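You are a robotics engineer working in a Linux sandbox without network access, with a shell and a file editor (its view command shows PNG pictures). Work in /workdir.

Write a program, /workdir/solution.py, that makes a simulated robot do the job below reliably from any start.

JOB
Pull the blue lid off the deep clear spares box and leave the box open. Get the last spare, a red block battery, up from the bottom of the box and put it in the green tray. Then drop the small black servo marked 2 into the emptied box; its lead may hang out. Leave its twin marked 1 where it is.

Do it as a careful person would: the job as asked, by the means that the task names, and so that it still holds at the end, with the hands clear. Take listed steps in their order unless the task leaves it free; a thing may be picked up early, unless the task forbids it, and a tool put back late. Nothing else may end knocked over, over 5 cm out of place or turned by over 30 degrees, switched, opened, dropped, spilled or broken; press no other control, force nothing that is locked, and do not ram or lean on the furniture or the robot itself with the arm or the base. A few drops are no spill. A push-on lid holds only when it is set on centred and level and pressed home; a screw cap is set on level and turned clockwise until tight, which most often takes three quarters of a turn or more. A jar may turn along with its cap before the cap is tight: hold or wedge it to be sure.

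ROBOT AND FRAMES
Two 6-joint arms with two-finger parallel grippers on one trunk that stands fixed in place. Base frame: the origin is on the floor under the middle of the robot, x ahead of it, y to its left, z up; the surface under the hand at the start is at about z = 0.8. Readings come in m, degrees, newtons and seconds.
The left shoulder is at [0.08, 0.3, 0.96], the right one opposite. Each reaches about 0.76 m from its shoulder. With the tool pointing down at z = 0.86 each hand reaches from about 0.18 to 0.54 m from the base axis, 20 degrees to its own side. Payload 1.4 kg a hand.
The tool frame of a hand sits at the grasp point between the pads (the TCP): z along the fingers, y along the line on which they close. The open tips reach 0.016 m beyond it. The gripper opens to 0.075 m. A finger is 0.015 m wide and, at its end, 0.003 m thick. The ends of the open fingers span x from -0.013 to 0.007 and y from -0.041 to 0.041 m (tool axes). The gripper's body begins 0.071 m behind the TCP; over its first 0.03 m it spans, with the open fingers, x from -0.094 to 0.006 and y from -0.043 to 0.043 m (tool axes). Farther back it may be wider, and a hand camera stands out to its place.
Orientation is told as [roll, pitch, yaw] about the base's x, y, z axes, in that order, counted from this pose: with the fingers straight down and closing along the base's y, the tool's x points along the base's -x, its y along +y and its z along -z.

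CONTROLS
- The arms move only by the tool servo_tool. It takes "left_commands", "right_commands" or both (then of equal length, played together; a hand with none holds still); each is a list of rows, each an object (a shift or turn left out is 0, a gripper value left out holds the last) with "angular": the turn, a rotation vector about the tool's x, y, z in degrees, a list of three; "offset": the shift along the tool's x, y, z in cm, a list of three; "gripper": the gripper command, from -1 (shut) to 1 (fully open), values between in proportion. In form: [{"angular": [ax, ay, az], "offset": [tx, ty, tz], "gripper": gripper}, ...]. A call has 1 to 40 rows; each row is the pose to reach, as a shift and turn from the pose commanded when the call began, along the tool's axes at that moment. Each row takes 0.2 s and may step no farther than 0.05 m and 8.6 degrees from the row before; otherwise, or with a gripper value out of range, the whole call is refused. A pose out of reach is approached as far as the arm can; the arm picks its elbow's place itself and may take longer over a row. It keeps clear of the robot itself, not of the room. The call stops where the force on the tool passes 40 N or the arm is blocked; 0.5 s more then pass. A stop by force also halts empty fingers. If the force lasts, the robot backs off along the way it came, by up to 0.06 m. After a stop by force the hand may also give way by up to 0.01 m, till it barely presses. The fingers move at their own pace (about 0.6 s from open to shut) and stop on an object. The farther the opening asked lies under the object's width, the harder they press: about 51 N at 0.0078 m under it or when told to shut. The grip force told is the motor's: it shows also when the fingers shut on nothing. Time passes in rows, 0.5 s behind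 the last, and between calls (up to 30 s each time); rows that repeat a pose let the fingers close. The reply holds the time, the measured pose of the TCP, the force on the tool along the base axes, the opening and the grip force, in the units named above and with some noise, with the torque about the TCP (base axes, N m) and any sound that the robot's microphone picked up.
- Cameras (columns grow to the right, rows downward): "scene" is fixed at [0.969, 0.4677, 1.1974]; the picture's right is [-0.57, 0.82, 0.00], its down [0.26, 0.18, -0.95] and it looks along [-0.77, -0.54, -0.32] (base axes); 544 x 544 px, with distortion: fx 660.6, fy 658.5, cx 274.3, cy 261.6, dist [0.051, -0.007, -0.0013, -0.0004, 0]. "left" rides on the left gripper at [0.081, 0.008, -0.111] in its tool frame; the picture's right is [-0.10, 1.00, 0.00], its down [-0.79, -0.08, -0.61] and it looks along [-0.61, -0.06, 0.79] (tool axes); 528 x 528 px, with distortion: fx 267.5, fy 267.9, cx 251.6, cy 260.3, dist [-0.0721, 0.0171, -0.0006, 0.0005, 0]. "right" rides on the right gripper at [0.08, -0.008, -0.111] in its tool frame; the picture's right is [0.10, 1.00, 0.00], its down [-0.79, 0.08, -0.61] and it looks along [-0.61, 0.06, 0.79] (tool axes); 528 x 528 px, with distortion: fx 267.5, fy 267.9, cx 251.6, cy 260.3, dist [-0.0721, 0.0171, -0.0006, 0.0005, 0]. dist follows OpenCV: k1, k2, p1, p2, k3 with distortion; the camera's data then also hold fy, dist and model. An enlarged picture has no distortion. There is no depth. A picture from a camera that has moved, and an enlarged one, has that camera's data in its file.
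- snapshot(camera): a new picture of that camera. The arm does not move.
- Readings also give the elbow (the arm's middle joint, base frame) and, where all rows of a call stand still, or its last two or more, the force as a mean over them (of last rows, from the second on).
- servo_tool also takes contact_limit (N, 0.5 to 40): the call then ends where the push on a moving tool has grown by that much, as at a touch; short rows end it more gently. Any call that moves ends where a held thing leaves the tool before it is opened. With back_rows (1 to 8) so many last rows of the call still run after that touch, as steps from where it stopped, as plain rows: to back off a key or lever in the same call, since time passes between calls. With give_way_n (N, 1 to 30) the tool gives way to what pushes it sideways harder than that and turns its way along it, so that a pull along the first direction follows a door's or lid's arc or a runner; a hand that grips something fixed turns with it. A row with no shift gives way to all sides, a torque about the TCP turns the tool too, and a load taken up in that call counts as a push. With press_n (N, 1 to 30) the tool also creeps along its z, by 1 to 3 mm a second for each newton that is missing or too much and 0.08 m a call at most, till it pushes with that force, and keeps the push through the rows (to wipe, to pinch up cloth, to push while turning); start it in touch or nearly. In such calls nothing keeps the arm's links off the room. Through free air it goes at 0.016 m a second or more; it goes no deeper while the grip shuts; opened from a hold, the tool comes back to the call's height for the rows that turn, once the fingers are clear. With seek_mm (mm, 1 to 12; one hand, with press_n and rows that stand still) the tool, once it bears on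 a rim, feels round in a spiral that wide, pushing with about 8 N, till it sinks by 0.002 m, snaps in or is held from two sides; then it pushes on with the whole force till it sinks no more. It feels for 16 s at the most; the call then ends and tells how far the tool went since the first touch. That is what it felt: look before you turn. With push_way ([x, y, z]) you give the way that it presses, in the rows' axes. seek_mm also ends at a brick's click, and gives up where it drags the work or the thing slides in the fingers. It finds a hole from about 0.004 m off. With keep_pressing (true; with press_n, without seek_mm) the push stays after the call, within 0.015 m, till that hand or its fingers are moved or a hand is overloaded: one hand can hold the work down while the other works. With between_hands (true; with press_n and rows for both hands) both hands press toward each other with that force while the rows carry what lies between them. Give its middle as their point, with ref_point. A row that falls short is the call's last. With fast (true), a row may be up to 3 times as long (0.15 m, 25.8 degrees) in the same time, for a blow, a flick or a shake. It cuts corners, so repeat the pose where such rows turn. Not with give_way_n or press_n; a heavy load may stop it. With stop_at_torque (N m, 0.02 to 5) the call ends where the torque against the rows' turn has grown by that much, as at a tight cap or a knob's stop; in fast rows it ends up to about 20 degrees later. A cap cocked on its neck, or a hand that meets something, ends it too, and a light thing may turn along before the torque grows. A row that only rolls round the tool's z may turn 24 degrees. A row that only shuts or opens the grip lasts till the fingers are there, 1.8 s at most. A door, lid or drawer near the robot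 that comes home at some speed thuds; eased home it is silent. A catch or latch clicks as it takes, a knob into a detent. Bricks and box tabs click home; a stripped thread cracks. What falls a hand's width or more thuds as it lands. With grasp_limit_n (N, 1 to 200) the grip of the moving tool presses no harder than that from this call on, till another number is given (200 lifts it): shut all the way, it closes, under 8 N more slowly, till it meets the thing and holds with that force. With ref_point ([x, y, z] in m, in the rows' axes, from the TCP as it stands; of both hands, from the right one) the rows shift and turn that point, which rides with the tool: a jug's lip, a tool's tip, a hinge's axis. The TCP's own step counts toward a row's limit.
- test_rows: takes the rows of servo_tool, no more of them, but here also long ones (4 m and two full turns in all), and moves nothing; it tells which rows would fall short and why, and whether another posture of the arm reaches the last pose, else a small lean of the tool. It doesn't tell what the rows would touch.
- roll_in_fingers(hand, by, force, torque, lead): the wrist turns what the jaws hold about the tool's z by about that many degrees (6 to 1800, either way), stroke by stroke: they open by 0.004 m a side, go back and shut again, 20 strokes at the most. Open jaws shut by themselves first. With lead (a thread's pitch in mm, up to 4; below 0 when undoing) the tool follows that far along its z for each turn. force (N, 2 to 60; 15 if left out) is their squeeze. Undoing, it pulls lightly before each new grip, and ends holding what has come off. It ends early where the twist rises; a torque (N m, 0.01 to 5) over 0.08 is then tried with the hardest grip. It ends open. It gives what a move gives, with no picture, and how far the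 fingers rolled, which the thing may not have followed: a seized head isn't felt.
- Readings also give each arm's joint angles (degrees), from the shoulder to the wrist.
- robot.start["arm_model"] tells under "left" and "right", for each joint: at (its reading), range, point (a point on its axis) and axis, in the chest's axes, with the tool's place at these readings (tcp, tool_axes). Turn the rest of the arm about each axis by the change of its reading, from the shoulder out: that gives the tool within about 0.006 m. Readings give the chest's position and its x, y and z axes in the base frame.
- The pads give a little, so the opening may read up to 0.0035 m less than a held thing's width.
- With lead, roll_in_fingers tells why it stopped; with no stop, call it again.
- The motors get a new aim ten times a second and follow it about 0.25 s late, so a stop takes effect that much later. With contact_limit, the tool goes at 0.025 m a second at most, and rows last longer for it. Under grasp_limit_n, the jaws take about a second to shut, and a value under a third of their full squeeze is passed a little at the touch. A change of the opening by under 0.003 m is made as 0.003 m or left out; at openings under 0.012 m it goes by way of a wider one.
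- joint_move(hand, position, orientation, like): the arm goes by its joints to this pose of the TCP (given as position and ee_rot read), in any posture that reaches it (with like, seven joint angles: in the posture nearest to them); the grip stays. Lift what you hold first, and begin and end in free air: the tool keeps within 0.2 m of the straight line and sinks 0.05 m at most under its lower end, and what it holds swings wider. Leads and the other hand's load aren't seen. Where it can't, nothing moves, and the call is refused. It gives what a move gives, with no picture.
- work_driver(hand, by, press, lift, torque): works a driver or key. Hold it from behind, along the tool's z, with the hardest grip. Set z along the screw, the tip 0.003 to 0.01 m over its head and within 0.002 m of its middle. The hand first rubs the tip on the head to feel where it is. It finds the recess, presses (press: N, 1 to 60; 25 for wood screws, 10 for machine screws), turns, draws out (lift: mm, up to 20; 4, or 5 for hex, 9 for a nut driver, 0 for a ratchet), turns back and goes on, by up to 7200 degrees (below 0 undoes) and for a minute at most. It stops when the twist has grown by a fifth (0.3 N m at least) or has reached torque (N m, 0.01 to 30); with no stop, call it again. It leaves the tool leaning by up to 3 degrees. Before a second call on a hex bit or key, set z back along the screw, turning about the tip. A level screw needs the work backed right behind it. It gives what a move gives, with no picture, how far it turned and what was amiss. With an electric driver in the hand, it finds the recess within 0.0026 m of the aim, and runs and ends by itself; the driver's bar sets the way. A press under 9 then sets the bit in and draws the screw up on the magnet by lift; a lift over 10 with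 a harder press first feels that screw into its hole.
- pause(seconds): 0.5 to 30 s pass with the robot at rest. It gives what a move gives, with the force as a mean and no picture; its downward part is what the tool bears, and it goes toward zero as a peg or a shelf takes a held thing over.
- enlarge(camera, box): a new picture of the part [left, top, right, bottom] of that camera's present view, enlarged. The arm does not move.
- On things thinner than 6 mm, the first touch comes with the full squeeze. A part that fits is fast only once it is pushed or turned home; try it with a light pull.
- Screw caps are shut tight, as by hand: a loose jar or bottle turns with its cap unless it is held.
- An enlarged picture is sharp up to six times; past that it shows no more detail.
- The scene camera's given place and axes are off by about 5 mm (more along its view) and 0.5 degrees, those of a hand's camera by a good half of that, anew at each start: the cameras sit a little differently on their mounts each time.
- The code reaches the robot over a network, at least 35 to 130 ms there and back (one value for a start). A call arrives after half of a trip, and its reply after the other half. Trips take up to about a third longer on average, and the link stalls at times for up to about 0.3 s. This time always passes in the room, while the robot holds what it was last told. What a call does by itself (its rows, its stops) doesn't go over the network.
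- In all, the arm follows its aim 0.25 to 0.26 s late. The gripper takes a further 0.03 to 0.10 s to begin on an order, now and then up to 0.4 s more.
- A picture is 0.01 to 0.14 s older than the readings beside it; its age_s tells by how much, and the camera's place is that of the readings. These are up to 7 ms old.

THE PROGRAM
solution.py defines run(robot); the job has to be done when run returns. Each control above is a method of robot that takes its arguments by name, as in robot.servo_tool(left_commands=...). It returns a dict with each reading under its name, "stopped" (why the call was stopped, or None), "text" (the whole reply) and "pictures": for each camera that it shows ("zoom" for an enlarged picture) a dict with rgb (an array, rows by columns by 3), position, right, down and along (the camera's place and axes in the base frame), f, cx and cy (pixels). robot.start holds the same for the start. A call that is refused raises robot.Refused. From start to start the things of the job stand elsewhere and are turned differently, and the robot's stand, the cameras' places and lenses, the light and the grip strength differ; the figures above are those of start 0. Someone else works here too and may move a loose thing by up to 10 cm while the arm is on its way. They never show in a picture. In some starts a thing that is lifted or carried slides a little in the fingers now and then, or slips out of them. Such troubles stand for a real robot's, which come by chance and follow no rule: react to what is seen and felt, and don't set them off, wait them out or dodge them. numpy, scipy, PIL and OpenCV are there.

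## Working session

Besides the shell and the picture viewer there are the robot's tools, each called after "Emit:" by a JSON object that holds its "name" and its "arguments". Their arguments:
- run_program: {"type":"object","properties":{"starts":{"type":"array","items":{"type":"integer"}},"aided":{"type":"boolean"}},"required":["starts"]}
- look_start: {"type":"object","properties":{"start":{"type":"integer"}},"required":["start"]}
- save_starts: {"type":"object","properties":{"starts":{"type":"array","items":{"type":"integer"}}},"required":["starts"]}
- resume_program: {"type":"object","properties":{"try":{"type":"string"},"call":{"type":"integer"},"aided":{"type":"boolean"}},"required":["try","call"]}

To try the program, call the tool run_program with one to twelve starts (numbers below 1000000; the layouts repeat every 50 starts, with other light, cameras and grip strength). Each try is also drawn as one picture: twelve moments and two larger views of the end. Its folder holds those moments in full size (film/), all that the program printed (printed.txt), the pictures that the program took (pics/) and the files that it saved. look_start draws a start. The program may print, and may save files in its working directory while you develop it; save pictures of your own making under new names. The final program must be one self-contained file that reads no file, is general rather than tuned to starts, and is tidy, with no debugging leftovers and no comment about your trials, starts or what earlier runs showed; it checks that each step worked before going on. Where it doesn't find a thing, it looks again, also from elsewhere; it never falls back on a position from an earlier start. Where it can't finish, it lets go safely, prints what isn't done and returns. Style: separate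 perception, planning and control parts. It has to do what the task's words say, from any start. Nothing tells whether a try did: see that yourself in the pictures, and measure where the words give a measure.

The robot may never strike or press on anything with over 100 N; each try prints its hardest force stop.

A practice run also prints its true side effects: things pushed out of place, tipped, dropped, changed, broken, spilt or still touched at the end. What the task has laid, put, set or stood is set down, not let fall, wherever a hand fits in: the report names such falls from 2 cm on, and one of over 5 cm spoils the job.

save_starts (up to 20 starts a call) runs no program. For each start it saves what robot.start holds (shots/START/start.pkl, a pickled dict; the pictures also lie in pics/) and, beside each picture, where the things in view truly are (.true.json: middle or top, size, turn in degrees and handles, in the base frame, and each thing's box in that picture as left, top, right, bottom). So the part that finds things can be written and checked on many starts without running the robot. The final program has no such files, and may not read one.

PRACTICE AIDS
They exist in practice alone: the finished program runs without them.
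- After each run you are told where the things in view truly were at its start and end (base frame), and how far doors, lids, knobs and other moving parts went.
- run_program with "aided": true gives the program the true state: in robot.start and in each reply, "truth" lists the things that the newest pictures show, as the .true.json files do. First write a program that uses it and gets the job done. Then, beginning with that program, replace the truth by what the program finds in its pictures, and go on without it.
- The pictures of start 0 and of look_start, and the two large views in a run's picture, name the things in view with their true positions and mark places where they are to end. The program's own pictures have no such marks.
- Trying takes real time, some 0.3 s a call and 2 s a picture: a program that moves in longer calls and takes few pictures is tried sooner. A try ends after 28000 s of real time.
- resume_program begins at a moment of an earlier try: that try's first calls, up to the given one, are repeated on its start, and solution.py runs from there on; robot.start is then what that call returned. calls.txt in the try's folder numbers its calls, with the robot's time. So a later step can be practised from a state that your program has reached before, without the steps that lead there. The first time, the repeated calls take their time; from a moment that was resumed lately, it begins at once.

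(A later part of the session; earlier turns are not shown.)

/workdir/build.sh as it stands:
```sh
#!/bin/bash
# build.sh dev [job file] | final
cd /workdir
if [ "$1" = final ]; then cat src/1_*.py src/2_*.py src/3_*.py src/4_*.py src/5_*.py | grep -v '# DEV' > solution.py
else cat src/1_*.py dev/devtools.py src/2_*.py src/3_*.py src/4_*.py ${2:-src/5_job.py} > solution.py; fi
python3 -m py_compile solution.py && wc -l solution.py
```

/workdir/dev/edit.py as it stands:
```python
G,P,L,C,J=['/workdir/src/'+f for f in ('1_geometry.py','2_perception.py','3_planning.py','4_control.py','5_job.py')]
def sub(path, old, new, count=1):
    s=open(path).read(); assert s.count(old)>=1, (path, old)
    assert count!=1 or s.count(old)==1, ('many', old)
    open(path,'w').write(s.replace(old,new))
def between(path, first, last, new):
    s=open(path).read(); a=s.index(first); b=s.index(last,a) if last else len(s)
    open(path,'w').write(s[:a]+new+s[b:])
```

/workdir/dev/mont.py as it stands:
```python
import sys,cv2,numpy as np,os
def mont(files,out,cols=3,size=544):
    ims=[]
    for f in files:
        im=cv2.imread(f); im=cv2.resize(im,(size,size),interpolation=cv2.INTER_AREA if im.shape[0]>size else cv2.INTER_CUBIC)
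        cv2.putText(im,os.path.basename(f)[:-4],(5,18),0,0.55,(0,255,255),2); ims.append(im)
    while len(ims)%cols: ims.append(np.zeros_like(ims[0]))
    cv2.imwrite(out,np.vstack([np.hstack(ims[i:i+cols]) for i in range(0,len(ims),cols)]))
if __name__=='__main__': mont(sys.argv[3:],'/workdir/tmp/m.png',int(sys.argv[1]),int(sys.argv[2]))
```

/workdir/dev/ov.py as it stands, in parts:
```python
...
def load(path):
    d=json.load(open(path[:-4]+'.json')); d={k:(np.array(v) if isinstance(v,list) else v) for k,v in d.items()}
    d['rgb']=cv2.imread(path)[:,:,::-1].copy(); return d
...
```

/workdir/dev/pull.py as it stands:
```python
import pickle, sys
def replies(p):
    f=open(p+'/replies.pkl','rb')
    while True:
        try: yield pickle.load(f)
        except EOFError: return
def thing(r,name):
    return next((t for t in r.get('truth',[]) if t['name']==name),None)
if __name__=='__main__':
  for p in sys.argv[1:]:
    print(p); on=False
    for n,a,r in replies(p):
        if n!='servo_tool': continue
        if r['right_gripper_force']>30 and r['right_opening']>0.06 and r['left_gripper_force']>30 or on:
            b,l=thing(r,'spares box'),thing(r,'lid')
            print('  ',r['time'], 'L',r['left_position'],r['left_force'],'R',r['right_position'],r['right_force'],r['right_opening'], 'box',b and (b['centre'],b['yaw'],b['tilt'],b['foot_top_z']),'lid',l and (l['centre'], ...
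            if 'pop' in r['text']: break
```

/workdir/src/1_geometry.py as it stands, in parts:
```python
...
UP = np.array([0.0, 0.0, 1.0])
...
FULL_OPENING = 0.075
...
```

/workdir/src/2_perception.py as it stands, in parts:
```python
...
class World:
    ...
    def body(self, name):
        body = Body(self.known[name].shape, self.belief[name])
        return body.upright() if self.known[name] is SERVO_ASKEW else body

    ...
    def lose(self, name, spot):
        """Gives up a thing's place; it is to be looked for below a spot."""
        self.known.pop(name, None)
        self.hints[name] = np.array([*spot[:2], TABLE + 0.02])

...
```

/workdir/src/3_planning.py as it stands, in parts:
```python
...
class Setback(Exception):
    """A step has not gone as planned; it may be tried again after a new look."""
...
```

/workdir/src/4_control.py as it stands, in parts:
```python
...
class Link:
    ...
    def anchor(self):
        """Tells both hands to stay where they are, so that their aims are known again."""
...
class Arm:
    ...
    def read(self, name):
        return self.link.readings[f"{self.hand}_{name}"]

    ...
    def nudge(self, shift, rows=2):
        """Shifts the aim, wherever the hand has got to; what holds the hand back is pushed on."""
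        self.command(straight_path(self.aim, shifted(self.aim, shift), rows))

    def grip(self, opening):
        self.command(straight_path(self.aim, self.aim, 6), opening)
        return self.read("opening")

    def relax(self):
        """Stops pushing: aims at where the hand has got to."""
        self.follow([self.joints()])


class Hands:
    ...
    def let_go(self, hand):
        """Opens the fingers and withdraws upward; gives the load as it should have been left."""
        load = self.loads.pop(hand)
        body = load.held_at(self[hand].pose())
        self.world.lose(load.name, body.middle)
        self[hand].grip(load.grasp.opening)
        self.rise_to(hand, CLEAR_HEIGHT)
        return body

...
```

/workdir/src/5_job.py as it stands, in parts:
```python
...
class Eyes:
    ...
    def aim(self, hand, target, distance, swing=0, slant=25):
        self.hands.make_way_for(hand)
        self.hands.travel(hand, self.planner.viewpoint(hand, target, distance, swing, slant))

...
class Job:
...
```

```bash
cd /workdir && python3 dev/pull.py runs/033_start17 runs/033_start26 | cut -c1-240; grep -c . runs/033_*/log.txt; grep -H "SHIFT\|SETBACK\|TROUBLE" runs/033_*/log.txt | cut -c1-200;  for r in runs/033*; do echo $r; awk '/^servo grasp left/{on=1} on&&/gf=5|gf=4|gf=6/{print; n++} n>=2{exit}' $r/log.txt | cut -c1-150; done
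```

```text
runs/033_start17
   71.2 L [0.47, -0.1184, 0.8872] [1.5, -0.4, 3.6] R [0.4296, -0.1544, 0.8153] [1.3, 0.0, -0.4] 0.0737 box ([0.431, -0.096, 0.83], -91.0, 0, [0.8, 0.861]) lid ([0.431, -0.096, 0.859], 0)  
   72.3 L [0.47, -0.1184, 0.8872] [0.9, -0.3, 4.0] R [0.4297, -0.1544, 0.8149] [0.0, -0.9, 3.7] 0.0737 box ([0.431, -0.096, 0.83], -91.0, 0, [0.8, 0.861]) lid ([0.431, -0.096, 0.859], 0)  
   73.3 L [0.4698, -0.1185, 0.8873] [-2.2, 1.4, 1.2] R [0.4297, -0.1545, 0.8149] [0.0, -0.5, 4.6] 0.0737 box ([0.431, -0.096, 0.83], -91.0, 0, [0.8, 0.861]) lid ([0.431, -0.096, 0.859], 0)  
   74.3 L [0.4699, -0.1182, 0.8877] [-2.2, 2.1, 0.4] R [0.4297, -0.1544, 0.8149] [-0.7, -1.4, 4.9] 0.0737 box ([0.431, -0.096, 0.83], -91.0, 0, [0.8, 0.861]) lid ([0.431, -0.096, 0.859], 0)  
   75.3 L [0.4697, -0.1177, 0.888] [-4.5, 2.5, -0.5] R [0.4297, -0.1538, 0.815] [0.0, -0.1, 4.0] 0.0737 box ([0.431, -0.095, 0.831], -91.0, 0, [0.8, 0.861]) lid ([0.431, -0.095, 0.86], 0)  
   76.2 L [0.4693, -0.1166, 0.8887] [-8.8, 5.9, -3.4] R [0.4301, -0.1527, 0.8151] [0.3, 0.4, 3.8] 0.0737 box ([0.431, -0.094, 0.831], -90.0, 1, [0.8, 0.862]) lid ([0.431, -0.094, 0.86], 1)  
   77.2 L [0.4701, -0.1152, 0.8895] [-4.5, 2.8, -1.9] R [0.43, -0.1522, 0.8153] [-0.9, -1.1, 3.0] 0.0737 box ([0.431, -0.093, 0.831], -90.0, 1, [0.8, 0.863]) lid ([0.431, -0.093, 0.86], 1)  
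   78.2 L [0.4701, -0.1141, 0.8907] [-0.9, 0.7, -3.0] R [0.43, -0.1513, 0.8159] [-1.1, 0.3, 3.9] 0.0737 box ([0.43, -0.092, 0.832], -90.0, 1, [0.801, 0.864]) lid ([0.43, -0.092, 0.862], 1)  
   79.2 L [0.4698, -0.113, 0.8918] [-6.6, 3.0, -2.8] R [0.4298, -0.1502, 0.8169] [-0.2, 0.4, 3.8] 0.0737 box ([0.43, -0.091, 0.834], -90.0, 2, [0.801, 0.866]) lid ([0.43, -0.091, 0.863], 1)  
   80.1 L [0.4696, -0.1119, 0.8931] [-4.4, 3.1, -4.3] R [0.4296, -0.1493, 0.8176] [-1.0, 1.2, 4.2] 0.0737 box ([0.43, -0.089, 0.835], -90.0, 2, [0.802, 0.868]) lid ([0.429, -0.09, 0.864], 2)  
   81.1 L [0.4693, -0.1117, 0.8943] [-5.2, 2.9, -4.3] R [0.4291, -0.1486, 0.8185] [-0.9, -0.9, 4.1] 0.0737 box ([0.429, -0.089, 0.836], -90.0, 2, [0.803, 0.87]) lid ([0.429, -0.09, 0.865], 2)  
   82.1 L [0.4688, -0.1107, 0.8958] [-6.6, 3.5, -5.1] R [0.429, -0.1477, 0.8193] [-0.9, 0.5, 4.1] 0.0737 box ([0.429, -0.088, 0.838], -90.0, 3, [0.803, 0.872]) lid ([0.429, -0.089, 0.867], 3)  
   83.0 L [0.4694, -0.1118, 0.9031] [-1.5, 1.0, -2.7] R [0.4299, -0.1496, 0.815] [-0.4, 0.6, 4.1] 0.0737 box ([0.429, -0.09, 0.832], -90.0, 1, [0.799, 0.864]) lid ([0.429, -0.09, 0.874], 3) POP 
runs/033_start26
   70.4 L [0.3887, -0.206, 0.881] [-0.6, 1.7, 3.1] R [0.4319, -0.2603, 0.8205] [-1.3, 0.2, -0.3] 0.0736 box ([0.431, -0.196, 0.83], -90.0, 0, [0.8, 0.861]) lid ([0.431, -0.196, 0.859], 0)  
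   71.5 L [0.3888, -0.206, 0.881] [-0.9, 1.1, 2.5] R [0.4325, -0.2602, 0.8198] [-1.5, -0.5, 4.8] 0.0736 box ([0.431, -0.196, 0.83], -90.0, 0, [0.8, 0.861]) lid ([0.431, -0.196, 0.859], 0)  
   72.5 L [0.3892, -0.2058, 0.8812] [-3.3, 3.7, 1.7] R [0.4325, -0.2601, 0.8199] [-1.8, -0.5, 4.9] 0.0736 box ([0.431, -0.196, 0.83], -90.0, 0, [0.8, 0.861]) lid ([0.431, -0.196, 0.859], 0)  
   73.5 L [0.3892, -0.2057, 0.8814] [-4.0, 4.9, 0.5] R [0.4324, -0.26, 0.8199] [-1.0, 0.0, 3.4] 0.0736 box ([0.431, -0.196, 0.83], -90.0, 0, [0.8, 0.861]) lid ([0.431, -0.196, 0.86], 0)  
   74.4 L [0.3885, -0.2058, 0.8814] [-7.4, 8.3, -1.8] R [0.4324, -0.2598, 0.8199] [-2.1, 0.4, 4.1] 0.0736 box ([0.431, -0.196, 0.83], -90.0, 0, [0.8, 0.861]) lid ([0.431, -0.196, 0.86], 0)  
   75.4 L [0.3889, -0.2048, 0.8819] [-7.1, 7.3, -2.8] R [0.4322, -0.2588, 0.8197] [-0.8, 1.1, 3.1] 0.0736 box ([0.431, -0.195, 0.831], -90.0, 0, [0.8, 0.862]) lid ([0.431, -0.195, 0.86], 0)  
   76.3 L [0.3884, -0.2032, 0.8826] [-2.8, 2.9, -1.9] R [0.432, -0.2577, 0.82] [-0.6, 0.5, 2.9] 0.0736 box ([0.43, -0.193, 0.831], -90.0, 1, [0.8, 0.862]) lid ([0.43, -0.193, 0.86], 1)  
   77.3 L [0.3878, -0.2017, 0.8843] [-4.5, 5.0, -3.5] R [0.4312, -0.2561, 0.8209] [-1.3, 2.1, 3.8] 0.0736 box ([0.429, -0.191, 0.833], -90.0, 1, [0.8, 0.865]) lid ([0.429, -0.191, 0.862], 1)  
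   78.2 L [0.3871, -0.2011, 0.8853] [-3.5, 4.3, -4.2] R [0.4307, -0.2553, 0.8213] [-1.5, 1.5, 3.8] 0.0736 box ([0.428, -0.19, 0.833], -90.0, 1, [0.801, 0.866]) lid ([0.429, -0.191, 0.862], 1)  
   79.2 L [0.3872, -0.2002, 0.8866] [-2.6, 3.4, -3.2] R [0.4303, -0.2543, 0.822] [-0.8, 1.6, 3.3] 0.0736 box ([0.428, -0.189, 0.834], -90.0, 2, [0.801, 0.867]) lid ([0.428, -0.19, 0.863], 2)  
   80.2 L [0.3868, -0.1994, 0.8878] [-2.4, 2.7, -4.3] R [0.4297, -0.2533, 0.8227] [-0.9, 1.0, 3.5] 0.0736 box ([0.427, -0.188, 0.835], -90.0, 2, [0.802, 0.869]) lid ([0.428, -0.189, 0.864], 2)  
   81.1 L [0.3863, -0.1981, 0.8897] [-3.8, 4.8, -5.1] R [0.4288, -0.2517, 0.8238] [-0.2, 1.3, 3.8] 0.0736 box ([0.426, -0.186, 0.837], -90.0, 3, [0.803, 0.872]) lid ([0.427, -0.187, 0.866], 3)  
   82.1 L [0.3861, -0.1974, 0.891] [-3.3, 3.6, -5.2] R [0.4284, -0.2509, 0.8245] [-1.1, 2.1, 3.9] 0.0736 box ([0.426, -0.185, 0.838], -90.0, 3, [0.803, 0.873]) lid ([0.427, -0.187, 0.867], 3)  
   83.1 L [0.3854, -0.1968, 0.8926] [-3.3, 3.3, -5.4] R [0.4277, -0.2497, 0.8255] [-1.2, 2.2, 4.4] 0.0736 box ([0.425, -0.184, 0.84], -90.0, 3, [0.804, 0.875]) lid ([0.426, -0.186, 0.869], 3)  
   84.1 L [0.3865, -0.1982, 0.9013] [2.4, -2.1, -1.8] R [0.4297, -0.2531, 0.8202] [-0.6, 2.3, 2.8] 0.0736 box ([0.427, -0.187, 0.832], -90.0, 1, [0.799, 0.864]) lid ([0.427, -0.187, 0.877], 3) POP 
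runs/033_start17/log.txt:226
runs/033_start25/log.txt:210
runs/033_start26/log.txt:221
runs/033_start27/log.txt:234
runs/033_start28/log.txt:243
runs/033_start29/log.txt:225
runs/033_start17/log.txt:SHIFT tray [ 0.457  0.283  0.8   83.097  0.009 -0.009] -> [ 0.468  0.273  0.8   82.914  0.014 -0.01 ]
runs/033_start26/log.txt:SHIFT tray [ 0.435  0.154  0.8   71.72   0.004 -0.003] -> [ 0.452  0.138  0.8   71.334  0.009 -0.001]
runs/033_start17
211.9 l [0.6725 0.1113 0.8166] F=[-4.4, 1.4, 1.6] op=0.0268 gf=59.4 q=[ 15.  64.  52.  17.  74. -20.]  
215.1 l [0.6718 0.1107 0.9104] F=[-10.0, 2.4, -1.2] op=0.0268 gf=58.3 q=[ 15.  61.  36.  36.  74. -20.]  
runs/033_start25
204.4 l [0.6812 0.0064 0.8158] F=[1.0, -1.2, 1.3] op=0.027 gf=51.1 q=[ 24.  71.  45.  10.  81. -11.]  
207.6 l [0.6783 0.0069 0.9072] F=[-2.3, 1.3, -1.6] op=0.027 gf=50.9 q=[ 24.  69.  28.  30.  81. -11.]  
runs/033_start26
206.5 l [ 0.6782 -0.0086  0.8165] F=[-0.8, 0.9, 1.9] op=0.0268 gf=53.5 q=[25. 74. 39. 15. 83. -9.]  
209.7 l [ 0.6711 -0.0054  0.9036] F=[5.4, -2.4, -0.7] op=0.0268 gf=53.1 q=[25. 68. 32. 29. 83. -9.]  
runs/033_start27
220.7 l [0.6815 0.0305 0.8164] F=[-0.8, 0.2, 2.1] op=0.027 gf=55.0 q=[19. 71. 45. 16. 79. -5.]  
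223.9 l [0.679  0.0327 0.9142] F=[-0.7, -1.0, -1.4] op=0.027 gf=54.9 q=[19. 66. 32. 34. 79. -5.]  
runs/033_start28
218.6 l [ 0.6313 -0.0192  0.8183] F=[-1.2, 1.0, 2.2] op=0.0269 gf=51.3 q=[26. 69. 44. 24. 83. -9.]  
221.8 l [ 0.6274 -0.0163  0.9059] F=[2.8, -1.1, -1.4] op=0.0269 gf=51.0 q=[26. 67. 28. 43. 83. -9.]  
runs/033_start29
224.6 l [0.6356 0.0458 0.8176] F=[2.1, -0.1, 2.6] op=0.027 gf=58.8 q=[ 20.  63.  54.  24.  75. -18.]  
227.8 l [0.6347 0.0458 0.9035] F=[-6.3, 2.0, -2.2] op=0.027 gf=58.7 q=[ 20.  62.  35.  44.  75. -18.]  
```

View /workdir/runs/033_start25/film.png

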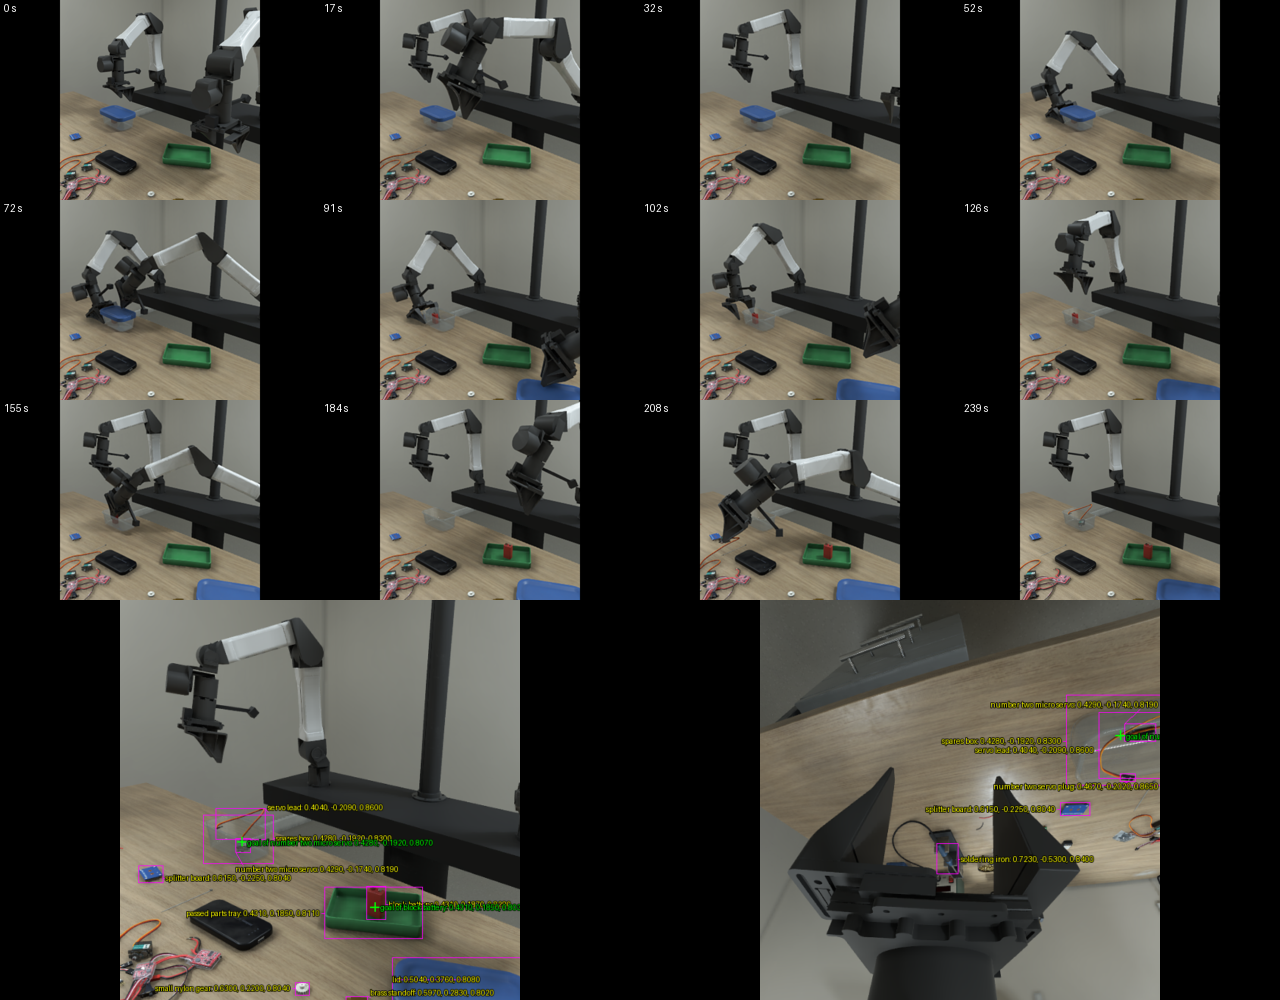

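```bash
cd /workdir && grep -n -v "^label\|^box score" runs/028_start14/log.txt | awk '/battery grasp/{on=1} on' | cut -c1-190 | sed -n 1,75p; ls runs/028_start14/film
```

```text
164:battery grasp left 0.0376
165:155.1 l [ 0.434  -0.1828  0.8952] F=[-2.7, 2.4, 1.2] op=0.0379 gf=0.0 q=[ 46.  59.  43.  43.  59. -34.]  
166:picture #31 ['left']
167:picture #32 ['zoom']
168:fit battery left n=237 misfit=0.25 surprise=2.9 share=0.94 h=0.046 [ 0.4353 -0.1858  0.8012 90.9652  0.0023 -0.0689]
169:156.5 l [ 0.4327 -0.1802  0.873 ] F=[1.5, -1.8, 1.7] op=0.0379 gf=0.0 q=[ 45.  59.  48.  40.  59. -34.]  
170:157.4 l [ 0.4344 -0.1821  0.8761] F=[-5.6, 4.7, -1.5] op=0.0379 gf=0.1 q=[ 45.  60.  46.  40.  59. -34.]  
171:158.4 l [ 0.4336 -0.1805  0.8714] F=[-6.1, 5.2, -0.5] op=0.0379 gf=0.1 q=[ 45.  60.  47.  40.  59. -34.]  
172:161.7 l [ 0.4348 -0.1815  0.8368] F=[1.1, -1.0, 1.6] op=0.0379 gf=0.1 q=[ 45.  61.  52.  33.  59. -34.]  
173:162.7 l [ 0.4353 -0.1824  0.836 ] F=[0.1, -0.1, 2.3] op=0.0378 gf=0.1 q=[ 45.  61.  52.  32.  59. -34.]  
174:163.6 l [ 0.4354 -0.1825  0.8359] F=[-1.9, 1.1, 2.6] op=0.0378 gf=0.0 q=[ 45.  61.  52.  32.  59. -34.]  
175:165.8 l [ 0.435  -0.182   0.8343] F=[0.1, -0.1, 2.7] op=0.0166 gf=57.6 q=[ 45.  61.  53.  32.  59. -34.]  
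176:169.7 l [ 0.434  -0.1824  0.9015] F=[-2.1, 2.8, -0.8] op=0.0 gf=44.2 q=[ 45.  60.  39.  47.  59. -34.] stopped by sabotage 
177:SETBACK the left arm has stopped by sabotage
178:171.5 l [ 0.434  -0.1824  0.9015] F=[-2.5, 3.2, -0.2] op=0.0 gf=44.6 q=[ 45.  60.  39.  47.  59. -34.]  
179:172.6 l [ 0.4348 -0.1826  0.9019] F=[-5.6, 4.4, -0.9] op=0.0 gf=45.1 q=[ 45.  61.  37.  48.  59. -34.]  
180:176.8 l [0.4486 0.3278 0.966 ] F=[6.9, 0.2, 2.4] op=0.075 gf=0.1 q=[ -7.  20.  84.  62.  80. -12.]  
181:178.7 l [0.3322 0.4206 0.9677] F=[3.8, 1.6, 1.7] op=0.075 gf=0.1 q=[-25.   6. 100.  66.  87.  -4.]  
182:182.5 r [ 0.4347 -0.1738  0.9288] F=[-2.1, -1.5, 0.3] op=0.075 gf=0.0 q=[19. 22. 89. 54. 89.  4.]  
183:picture #33 ['right']
184:picture #34 ['zoom']
185:fit battery right n=231 misfit=0.26 surprise=3.5 share=1.00 h=0.046 [ 0.4331 -0.1808  0.8015 89.4485  0.0007 -0.0351]
186:fit battery right n=231 misfit=0.26 surprise=2.6 share=1.00 h=0.046 [ 0.4326 -0.1813  0.8014 89.6944  0.0025 -0.0377]
187:185.8 r [ 0.4097 -0.1641  0.9601] F=[4.2, 0.3, 0.5] op=0.075 gf=0.2 q=[ 22.  14.  93.  56. 100.  35.]  
188:picture #35 ['right']
189:picture #36 ['zoom']
190:fit battery right n=243 misfit=0.39 surprise=2.4 share=0.94 h=0.046 [ 0.432  -0.1821  0.8011 90.5598 -0.0041 -0.0659]
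191:battery costs [1.4924 1.6074 1.6226]
192:190.6 r [ 0.3293 -0.4203  0.9705] F=[3.1, -0.9, 0.5] op=0.075 gf=0.1 q=[-24.   4. 102.  64.  88.  -2.]  
193:196.6 l [ 0.4043 -0.1622  0.9201] F=[2.8, -2.5, 1.6] op=0.075 gf=0.1 q=[52. 51. 49. 48. 88. -0.]  
194:picture #37 ['left']
195:picture #38 ['zoom']
196:fit battery left n=232 misfit=0.30 surprise=4.1 share=0.88 h=0.046 [ 0.4334 -0.184   0.8008 90.1163  0.0115 -0.0765]
197:battery costs [1.2887 1.3402 1.4343]
198:battery grasp left 0.0376
199:200.6 l [ 0.4338 -0.1798  0.8822] F=[3.7, -2.0, 1.2] op=0.038 gf=0.0 q=[ 45.  60.  44.  42.  58. -35.]  
200:picture #39 ['left']
201:picture #40 ['zoom']
202:fit battery left n=217 misfit=0.15 surprise=2.4 share=0.94 h=0.046 [ 0.4335 -0.1844  0.8011 90.6524  0.0106 -0.057 ]
203:201.7 l [ 0.4323 -0.1784  0.867 ] F=[4.8, -3.9, -1.1] op=0.038 gf=0.1 q=[ 45.  59.  48.  39.  59. -34.]  
204:202.6 l [ 0.4332 -0.1797  0.8701] F=[-1.5, 1.4, -2.2] op=0.038 gf=0.1 q=[ 45.  59.  48.  39.  59. -34.]  
205:203.6 l [ 0.4342 -0.1797  0.8706] F=[2.4, -2.7, -0.9] op=0.038 gf=0.0 q=[ 45.  59.  48.  39.  59. -34.]  
206:206.9 l [ 0.4342 -0.1831  0.8357] F=[4.3, -2.2, 4.9] op=0.0374 gf=0.0 q=[ 45.  61.  53.  32.  59. -34.]  
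207:207.9 l [ 0.4343 -0.1835  0.8353] F=[0.4, 1.0, 6.2] op=0.0374 gf=0.1 q=[ 45.  61.  53.  32.  59. -34.]  
208:208.8 l [ 0.4346 -0.1843  0.8358] F=[6.3, -4.5, 5.7] op=0.0374 gf=0.0 q=[ 45.  61.  53.  31.  59. -34.]  
209:211.0 l [ 0.433  -0.1824  0.8265] F=[-1.0, 2.0, 2.4] op=0.0167 gf=58.0 q=[ 45.  62.  54.  30.  58. -34.]  
210:213.9 l [ 0.4321 -0.1785  0.8935] F=[-5.1, 3.6, -0.8] op=0.0166 gf=58.1 q=[ 45.  61.  39.  48.  58. -34.]  
211:218.9 l [0.4607 0.2017 0.876 ] F=[3.9, 0.3, 0.6] op=0.0166 gf=58.2 q=[  1.  27. 100.  44.  44. -74.]  
212:picture #41 ['left']
213:fit tray left n=282 misfit=2.29 surprise=5.3 share=0.88 h=0.0215 [  0.4605   0.1977   0.7999 168.1072  -0.074   -0.0813]
214:224.8 l [0.4485 0.1948 0.9435] F=[-0.4, 2.3, -2.1] op=0.0166 gf=58.0 q=[14. 25. 82. 61. 88. -0.]  
215:picture #42 ['left']
216:fit tray left n=214 misfit=0.16 surprise=0.2 share=1.00 h=0.0215 [  0.4602   0.1983   0.8    167.9712  -0.0788  -0.0452]
217:230.7 l [0.4579 0.2005 0.8695] F=[-0.9, -0.1, 0.8] op=0.0166 gf=57.5 q=[  1.  28. 100.  44.  44. -74.]  
218:232.4 l [0.4606 0.199  0.8436] F=[-2.8, 0.6, 7.2] op=0.0166 gf=58.0 q=[  1.  30. 103.  38.  43. -74.]  
219:234.6 l [0.4667 0.1929 0.8426] F=[-1.2, 1.6, 11.2] op=0.0166 gf=58.0 q=[  1.  31. 104.  34.  40. -73.]  
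220:picture #43 ['left']
221:236.6 l [0.4565 0.1988 0.8179] F=[0.5, 0.7, 2.4] op=0.0374 gf=0.0 q=[  1.  33. 105.  34.  43. -73.]  
222:239.7 l [0.4579 0.1987 0.9086] F=[-0.8, -0.3, -2.5] op=0.0374 gf=0.1 q=[  1.  25.  95.  52.  43. -73.]  
223:245.5 l [0.4559 0.1882 0.9475] F=[-4.6, 2.5, -2.2] op=0.0745 gf=0.1 q=[15. 28. 77. 64. 88. -0.]  
224:picture #44 ['left']
225:picture #45 ['zoom']
226:fit battery left n=197 misfit=0.35 surprise=3.5 share=0.81 h=0.046 [ 0.4714  0.1737  0.8011 99.7014 -0.0019 -0.0276]
227:fit battery left n=197 misfit=0.29 surprise=4.5 share=0.81 h=0.046 [  0.4712   0.1737   0.8012 101.1448  -0.0015  -0.0255]
228:249.0 l [0.4279 0.2103 0.9824] F=[-1.1, -0.9, -0.6] op=0.0745 gf=0.1 q=[ 10.  12.  92.  58.  73. -34.]  
229:picture #46 ['left']
230:picture #47 ['zoom']
231:fit battery left n=238 misfit=0.26 surprise=1.8 share=0.88 h=0.046 [  0.4721   0.1731   0.8004 101.3712  -0.0033  -0.044 ]
232:252.4 l [0.4487 0.1938 0.9399] F=[-3.1, 0.3, -0.8] op=0.0745 gf=0.1 q=[14. 26. 82. 61. 88.  0.]  
233:picture #48 ['left']
234:fit tray left n=193 misfit=0.16 surprise=0.5 share=1.00 h=0.0215 [  0.4606   0.198    0.8001 167.9819  -0.1057  -0.0425]
235:256.4 l [ 0.4096 -0.1414  0.9302] F=[-6.1, 6.2, -1.3] op=0.0745 gf=0.1 q=[50. 55. 38. 60. 87. -0.]  
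236:picture #49 ['left']
238:fit box left n=94 misfit=0.42 surprise=1.9 share=1.00 h=0.061 [ 0.4337 -0.1552  0.8001 89.6713 -0.0019 -0.0012]
239:cases []
00_0s.png
01_21s.png
02_47s.png
03_65s.png
04_82s.png
05_107s.png
06_134s.png
07_173s.png
08_208s.png
09_246s.png
10_315s.png
11_356s.png
```

```bash
cd /workdir && ls runs/028_start14/pics | sed -n 75,100p | tr '\n' ' '; python3 dev/mont.py 2 528 $(ls runs/028_start14/pics/*.png | sed -n '42p;44p;46p') runs/028_start14/film/08_208s.png
```

```text
141_right.json 141_right.png 142_zoom.json 142_zoom.png 146_left.json 146_left.png 147_zoom.json 147_zoom.png 149_left.json 149_left.png 150_zoom.json 150_zoom.png 162_left.json 162_left.png 164_left.json 164_left.png 169_left.json 169_left.png 174_left.json 174_left.png 175_zoom.json 175_zoom.png 177_left.json 177_left.png 178_zoom.json 178_zoom.png 
```

View /workdir/tmp/m.png

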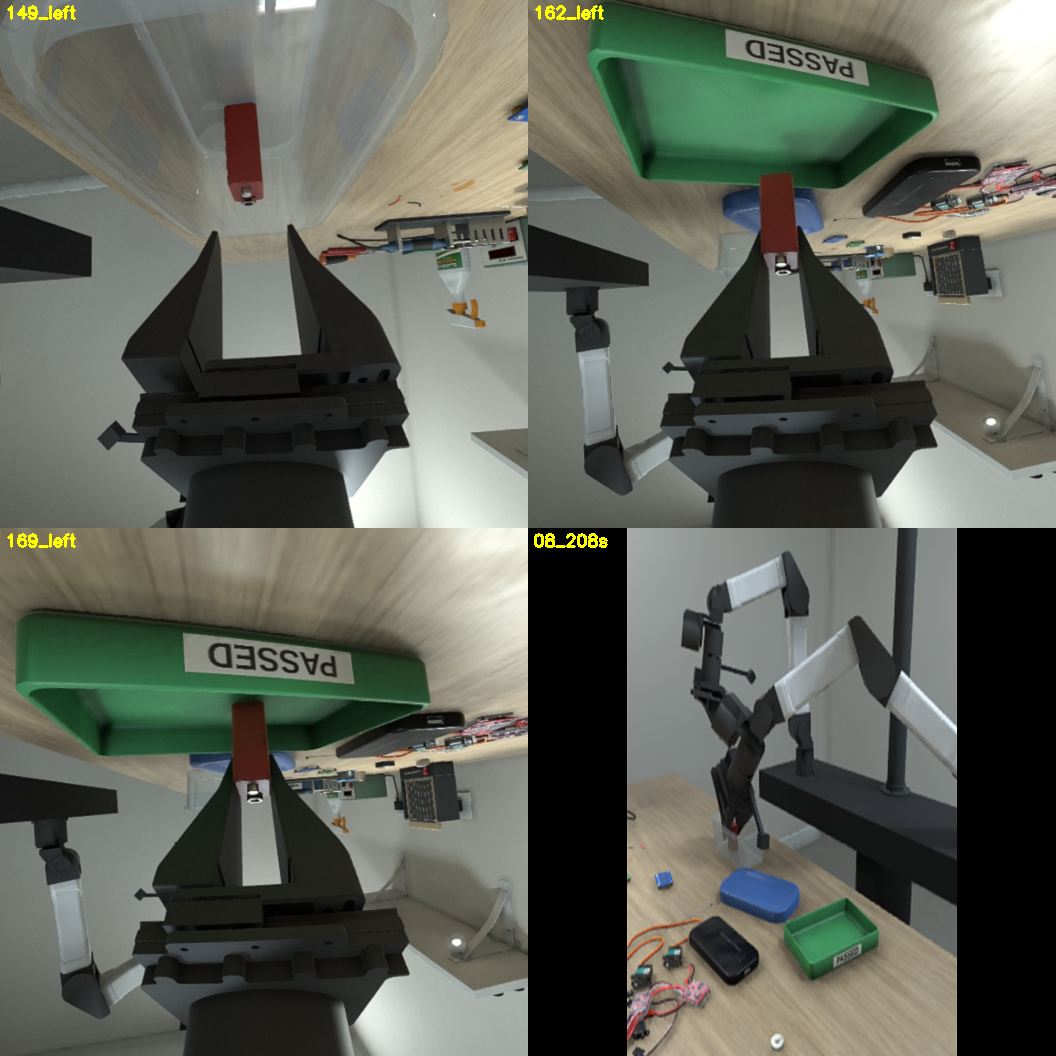

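```bash
cd /workdir && python3 - <<'E'
exec(open('dev/edit.py').read())
sub(C,'''        self.world.lose(load.name, body.middle)
        self[hand].grip(load.grasp.opening)
''','''        self.world.lose(load.name, body.middle)
        self[hand].relax()
        self[hand].grip(load.grasp.opening)
''')
open('dev/j5.py','w').write('''

# fault injection: the holder loses the box once during the pull
_tug = Job.tug
def _bad_tug(self, puller, holder):
    Job.tug = _tug
    for _ in range(9): puller.nudge(0.004 * UP)
    holder.grip(FULL_OPENING); holder.nudge(-0.012 * holder.aim[1][:, 2] * [1, 1, 0]); holder.grip(0)
    self.link.anchor()
    raise Setback("sabotage: box lost")
Job.tug = _bad_tug
''')
E
cat src/5_job.py dev/j4.py dev/j5.py > tmp/job.py; ./build.sh dev tmp/job.py
```

```text
1887 solution.py
```

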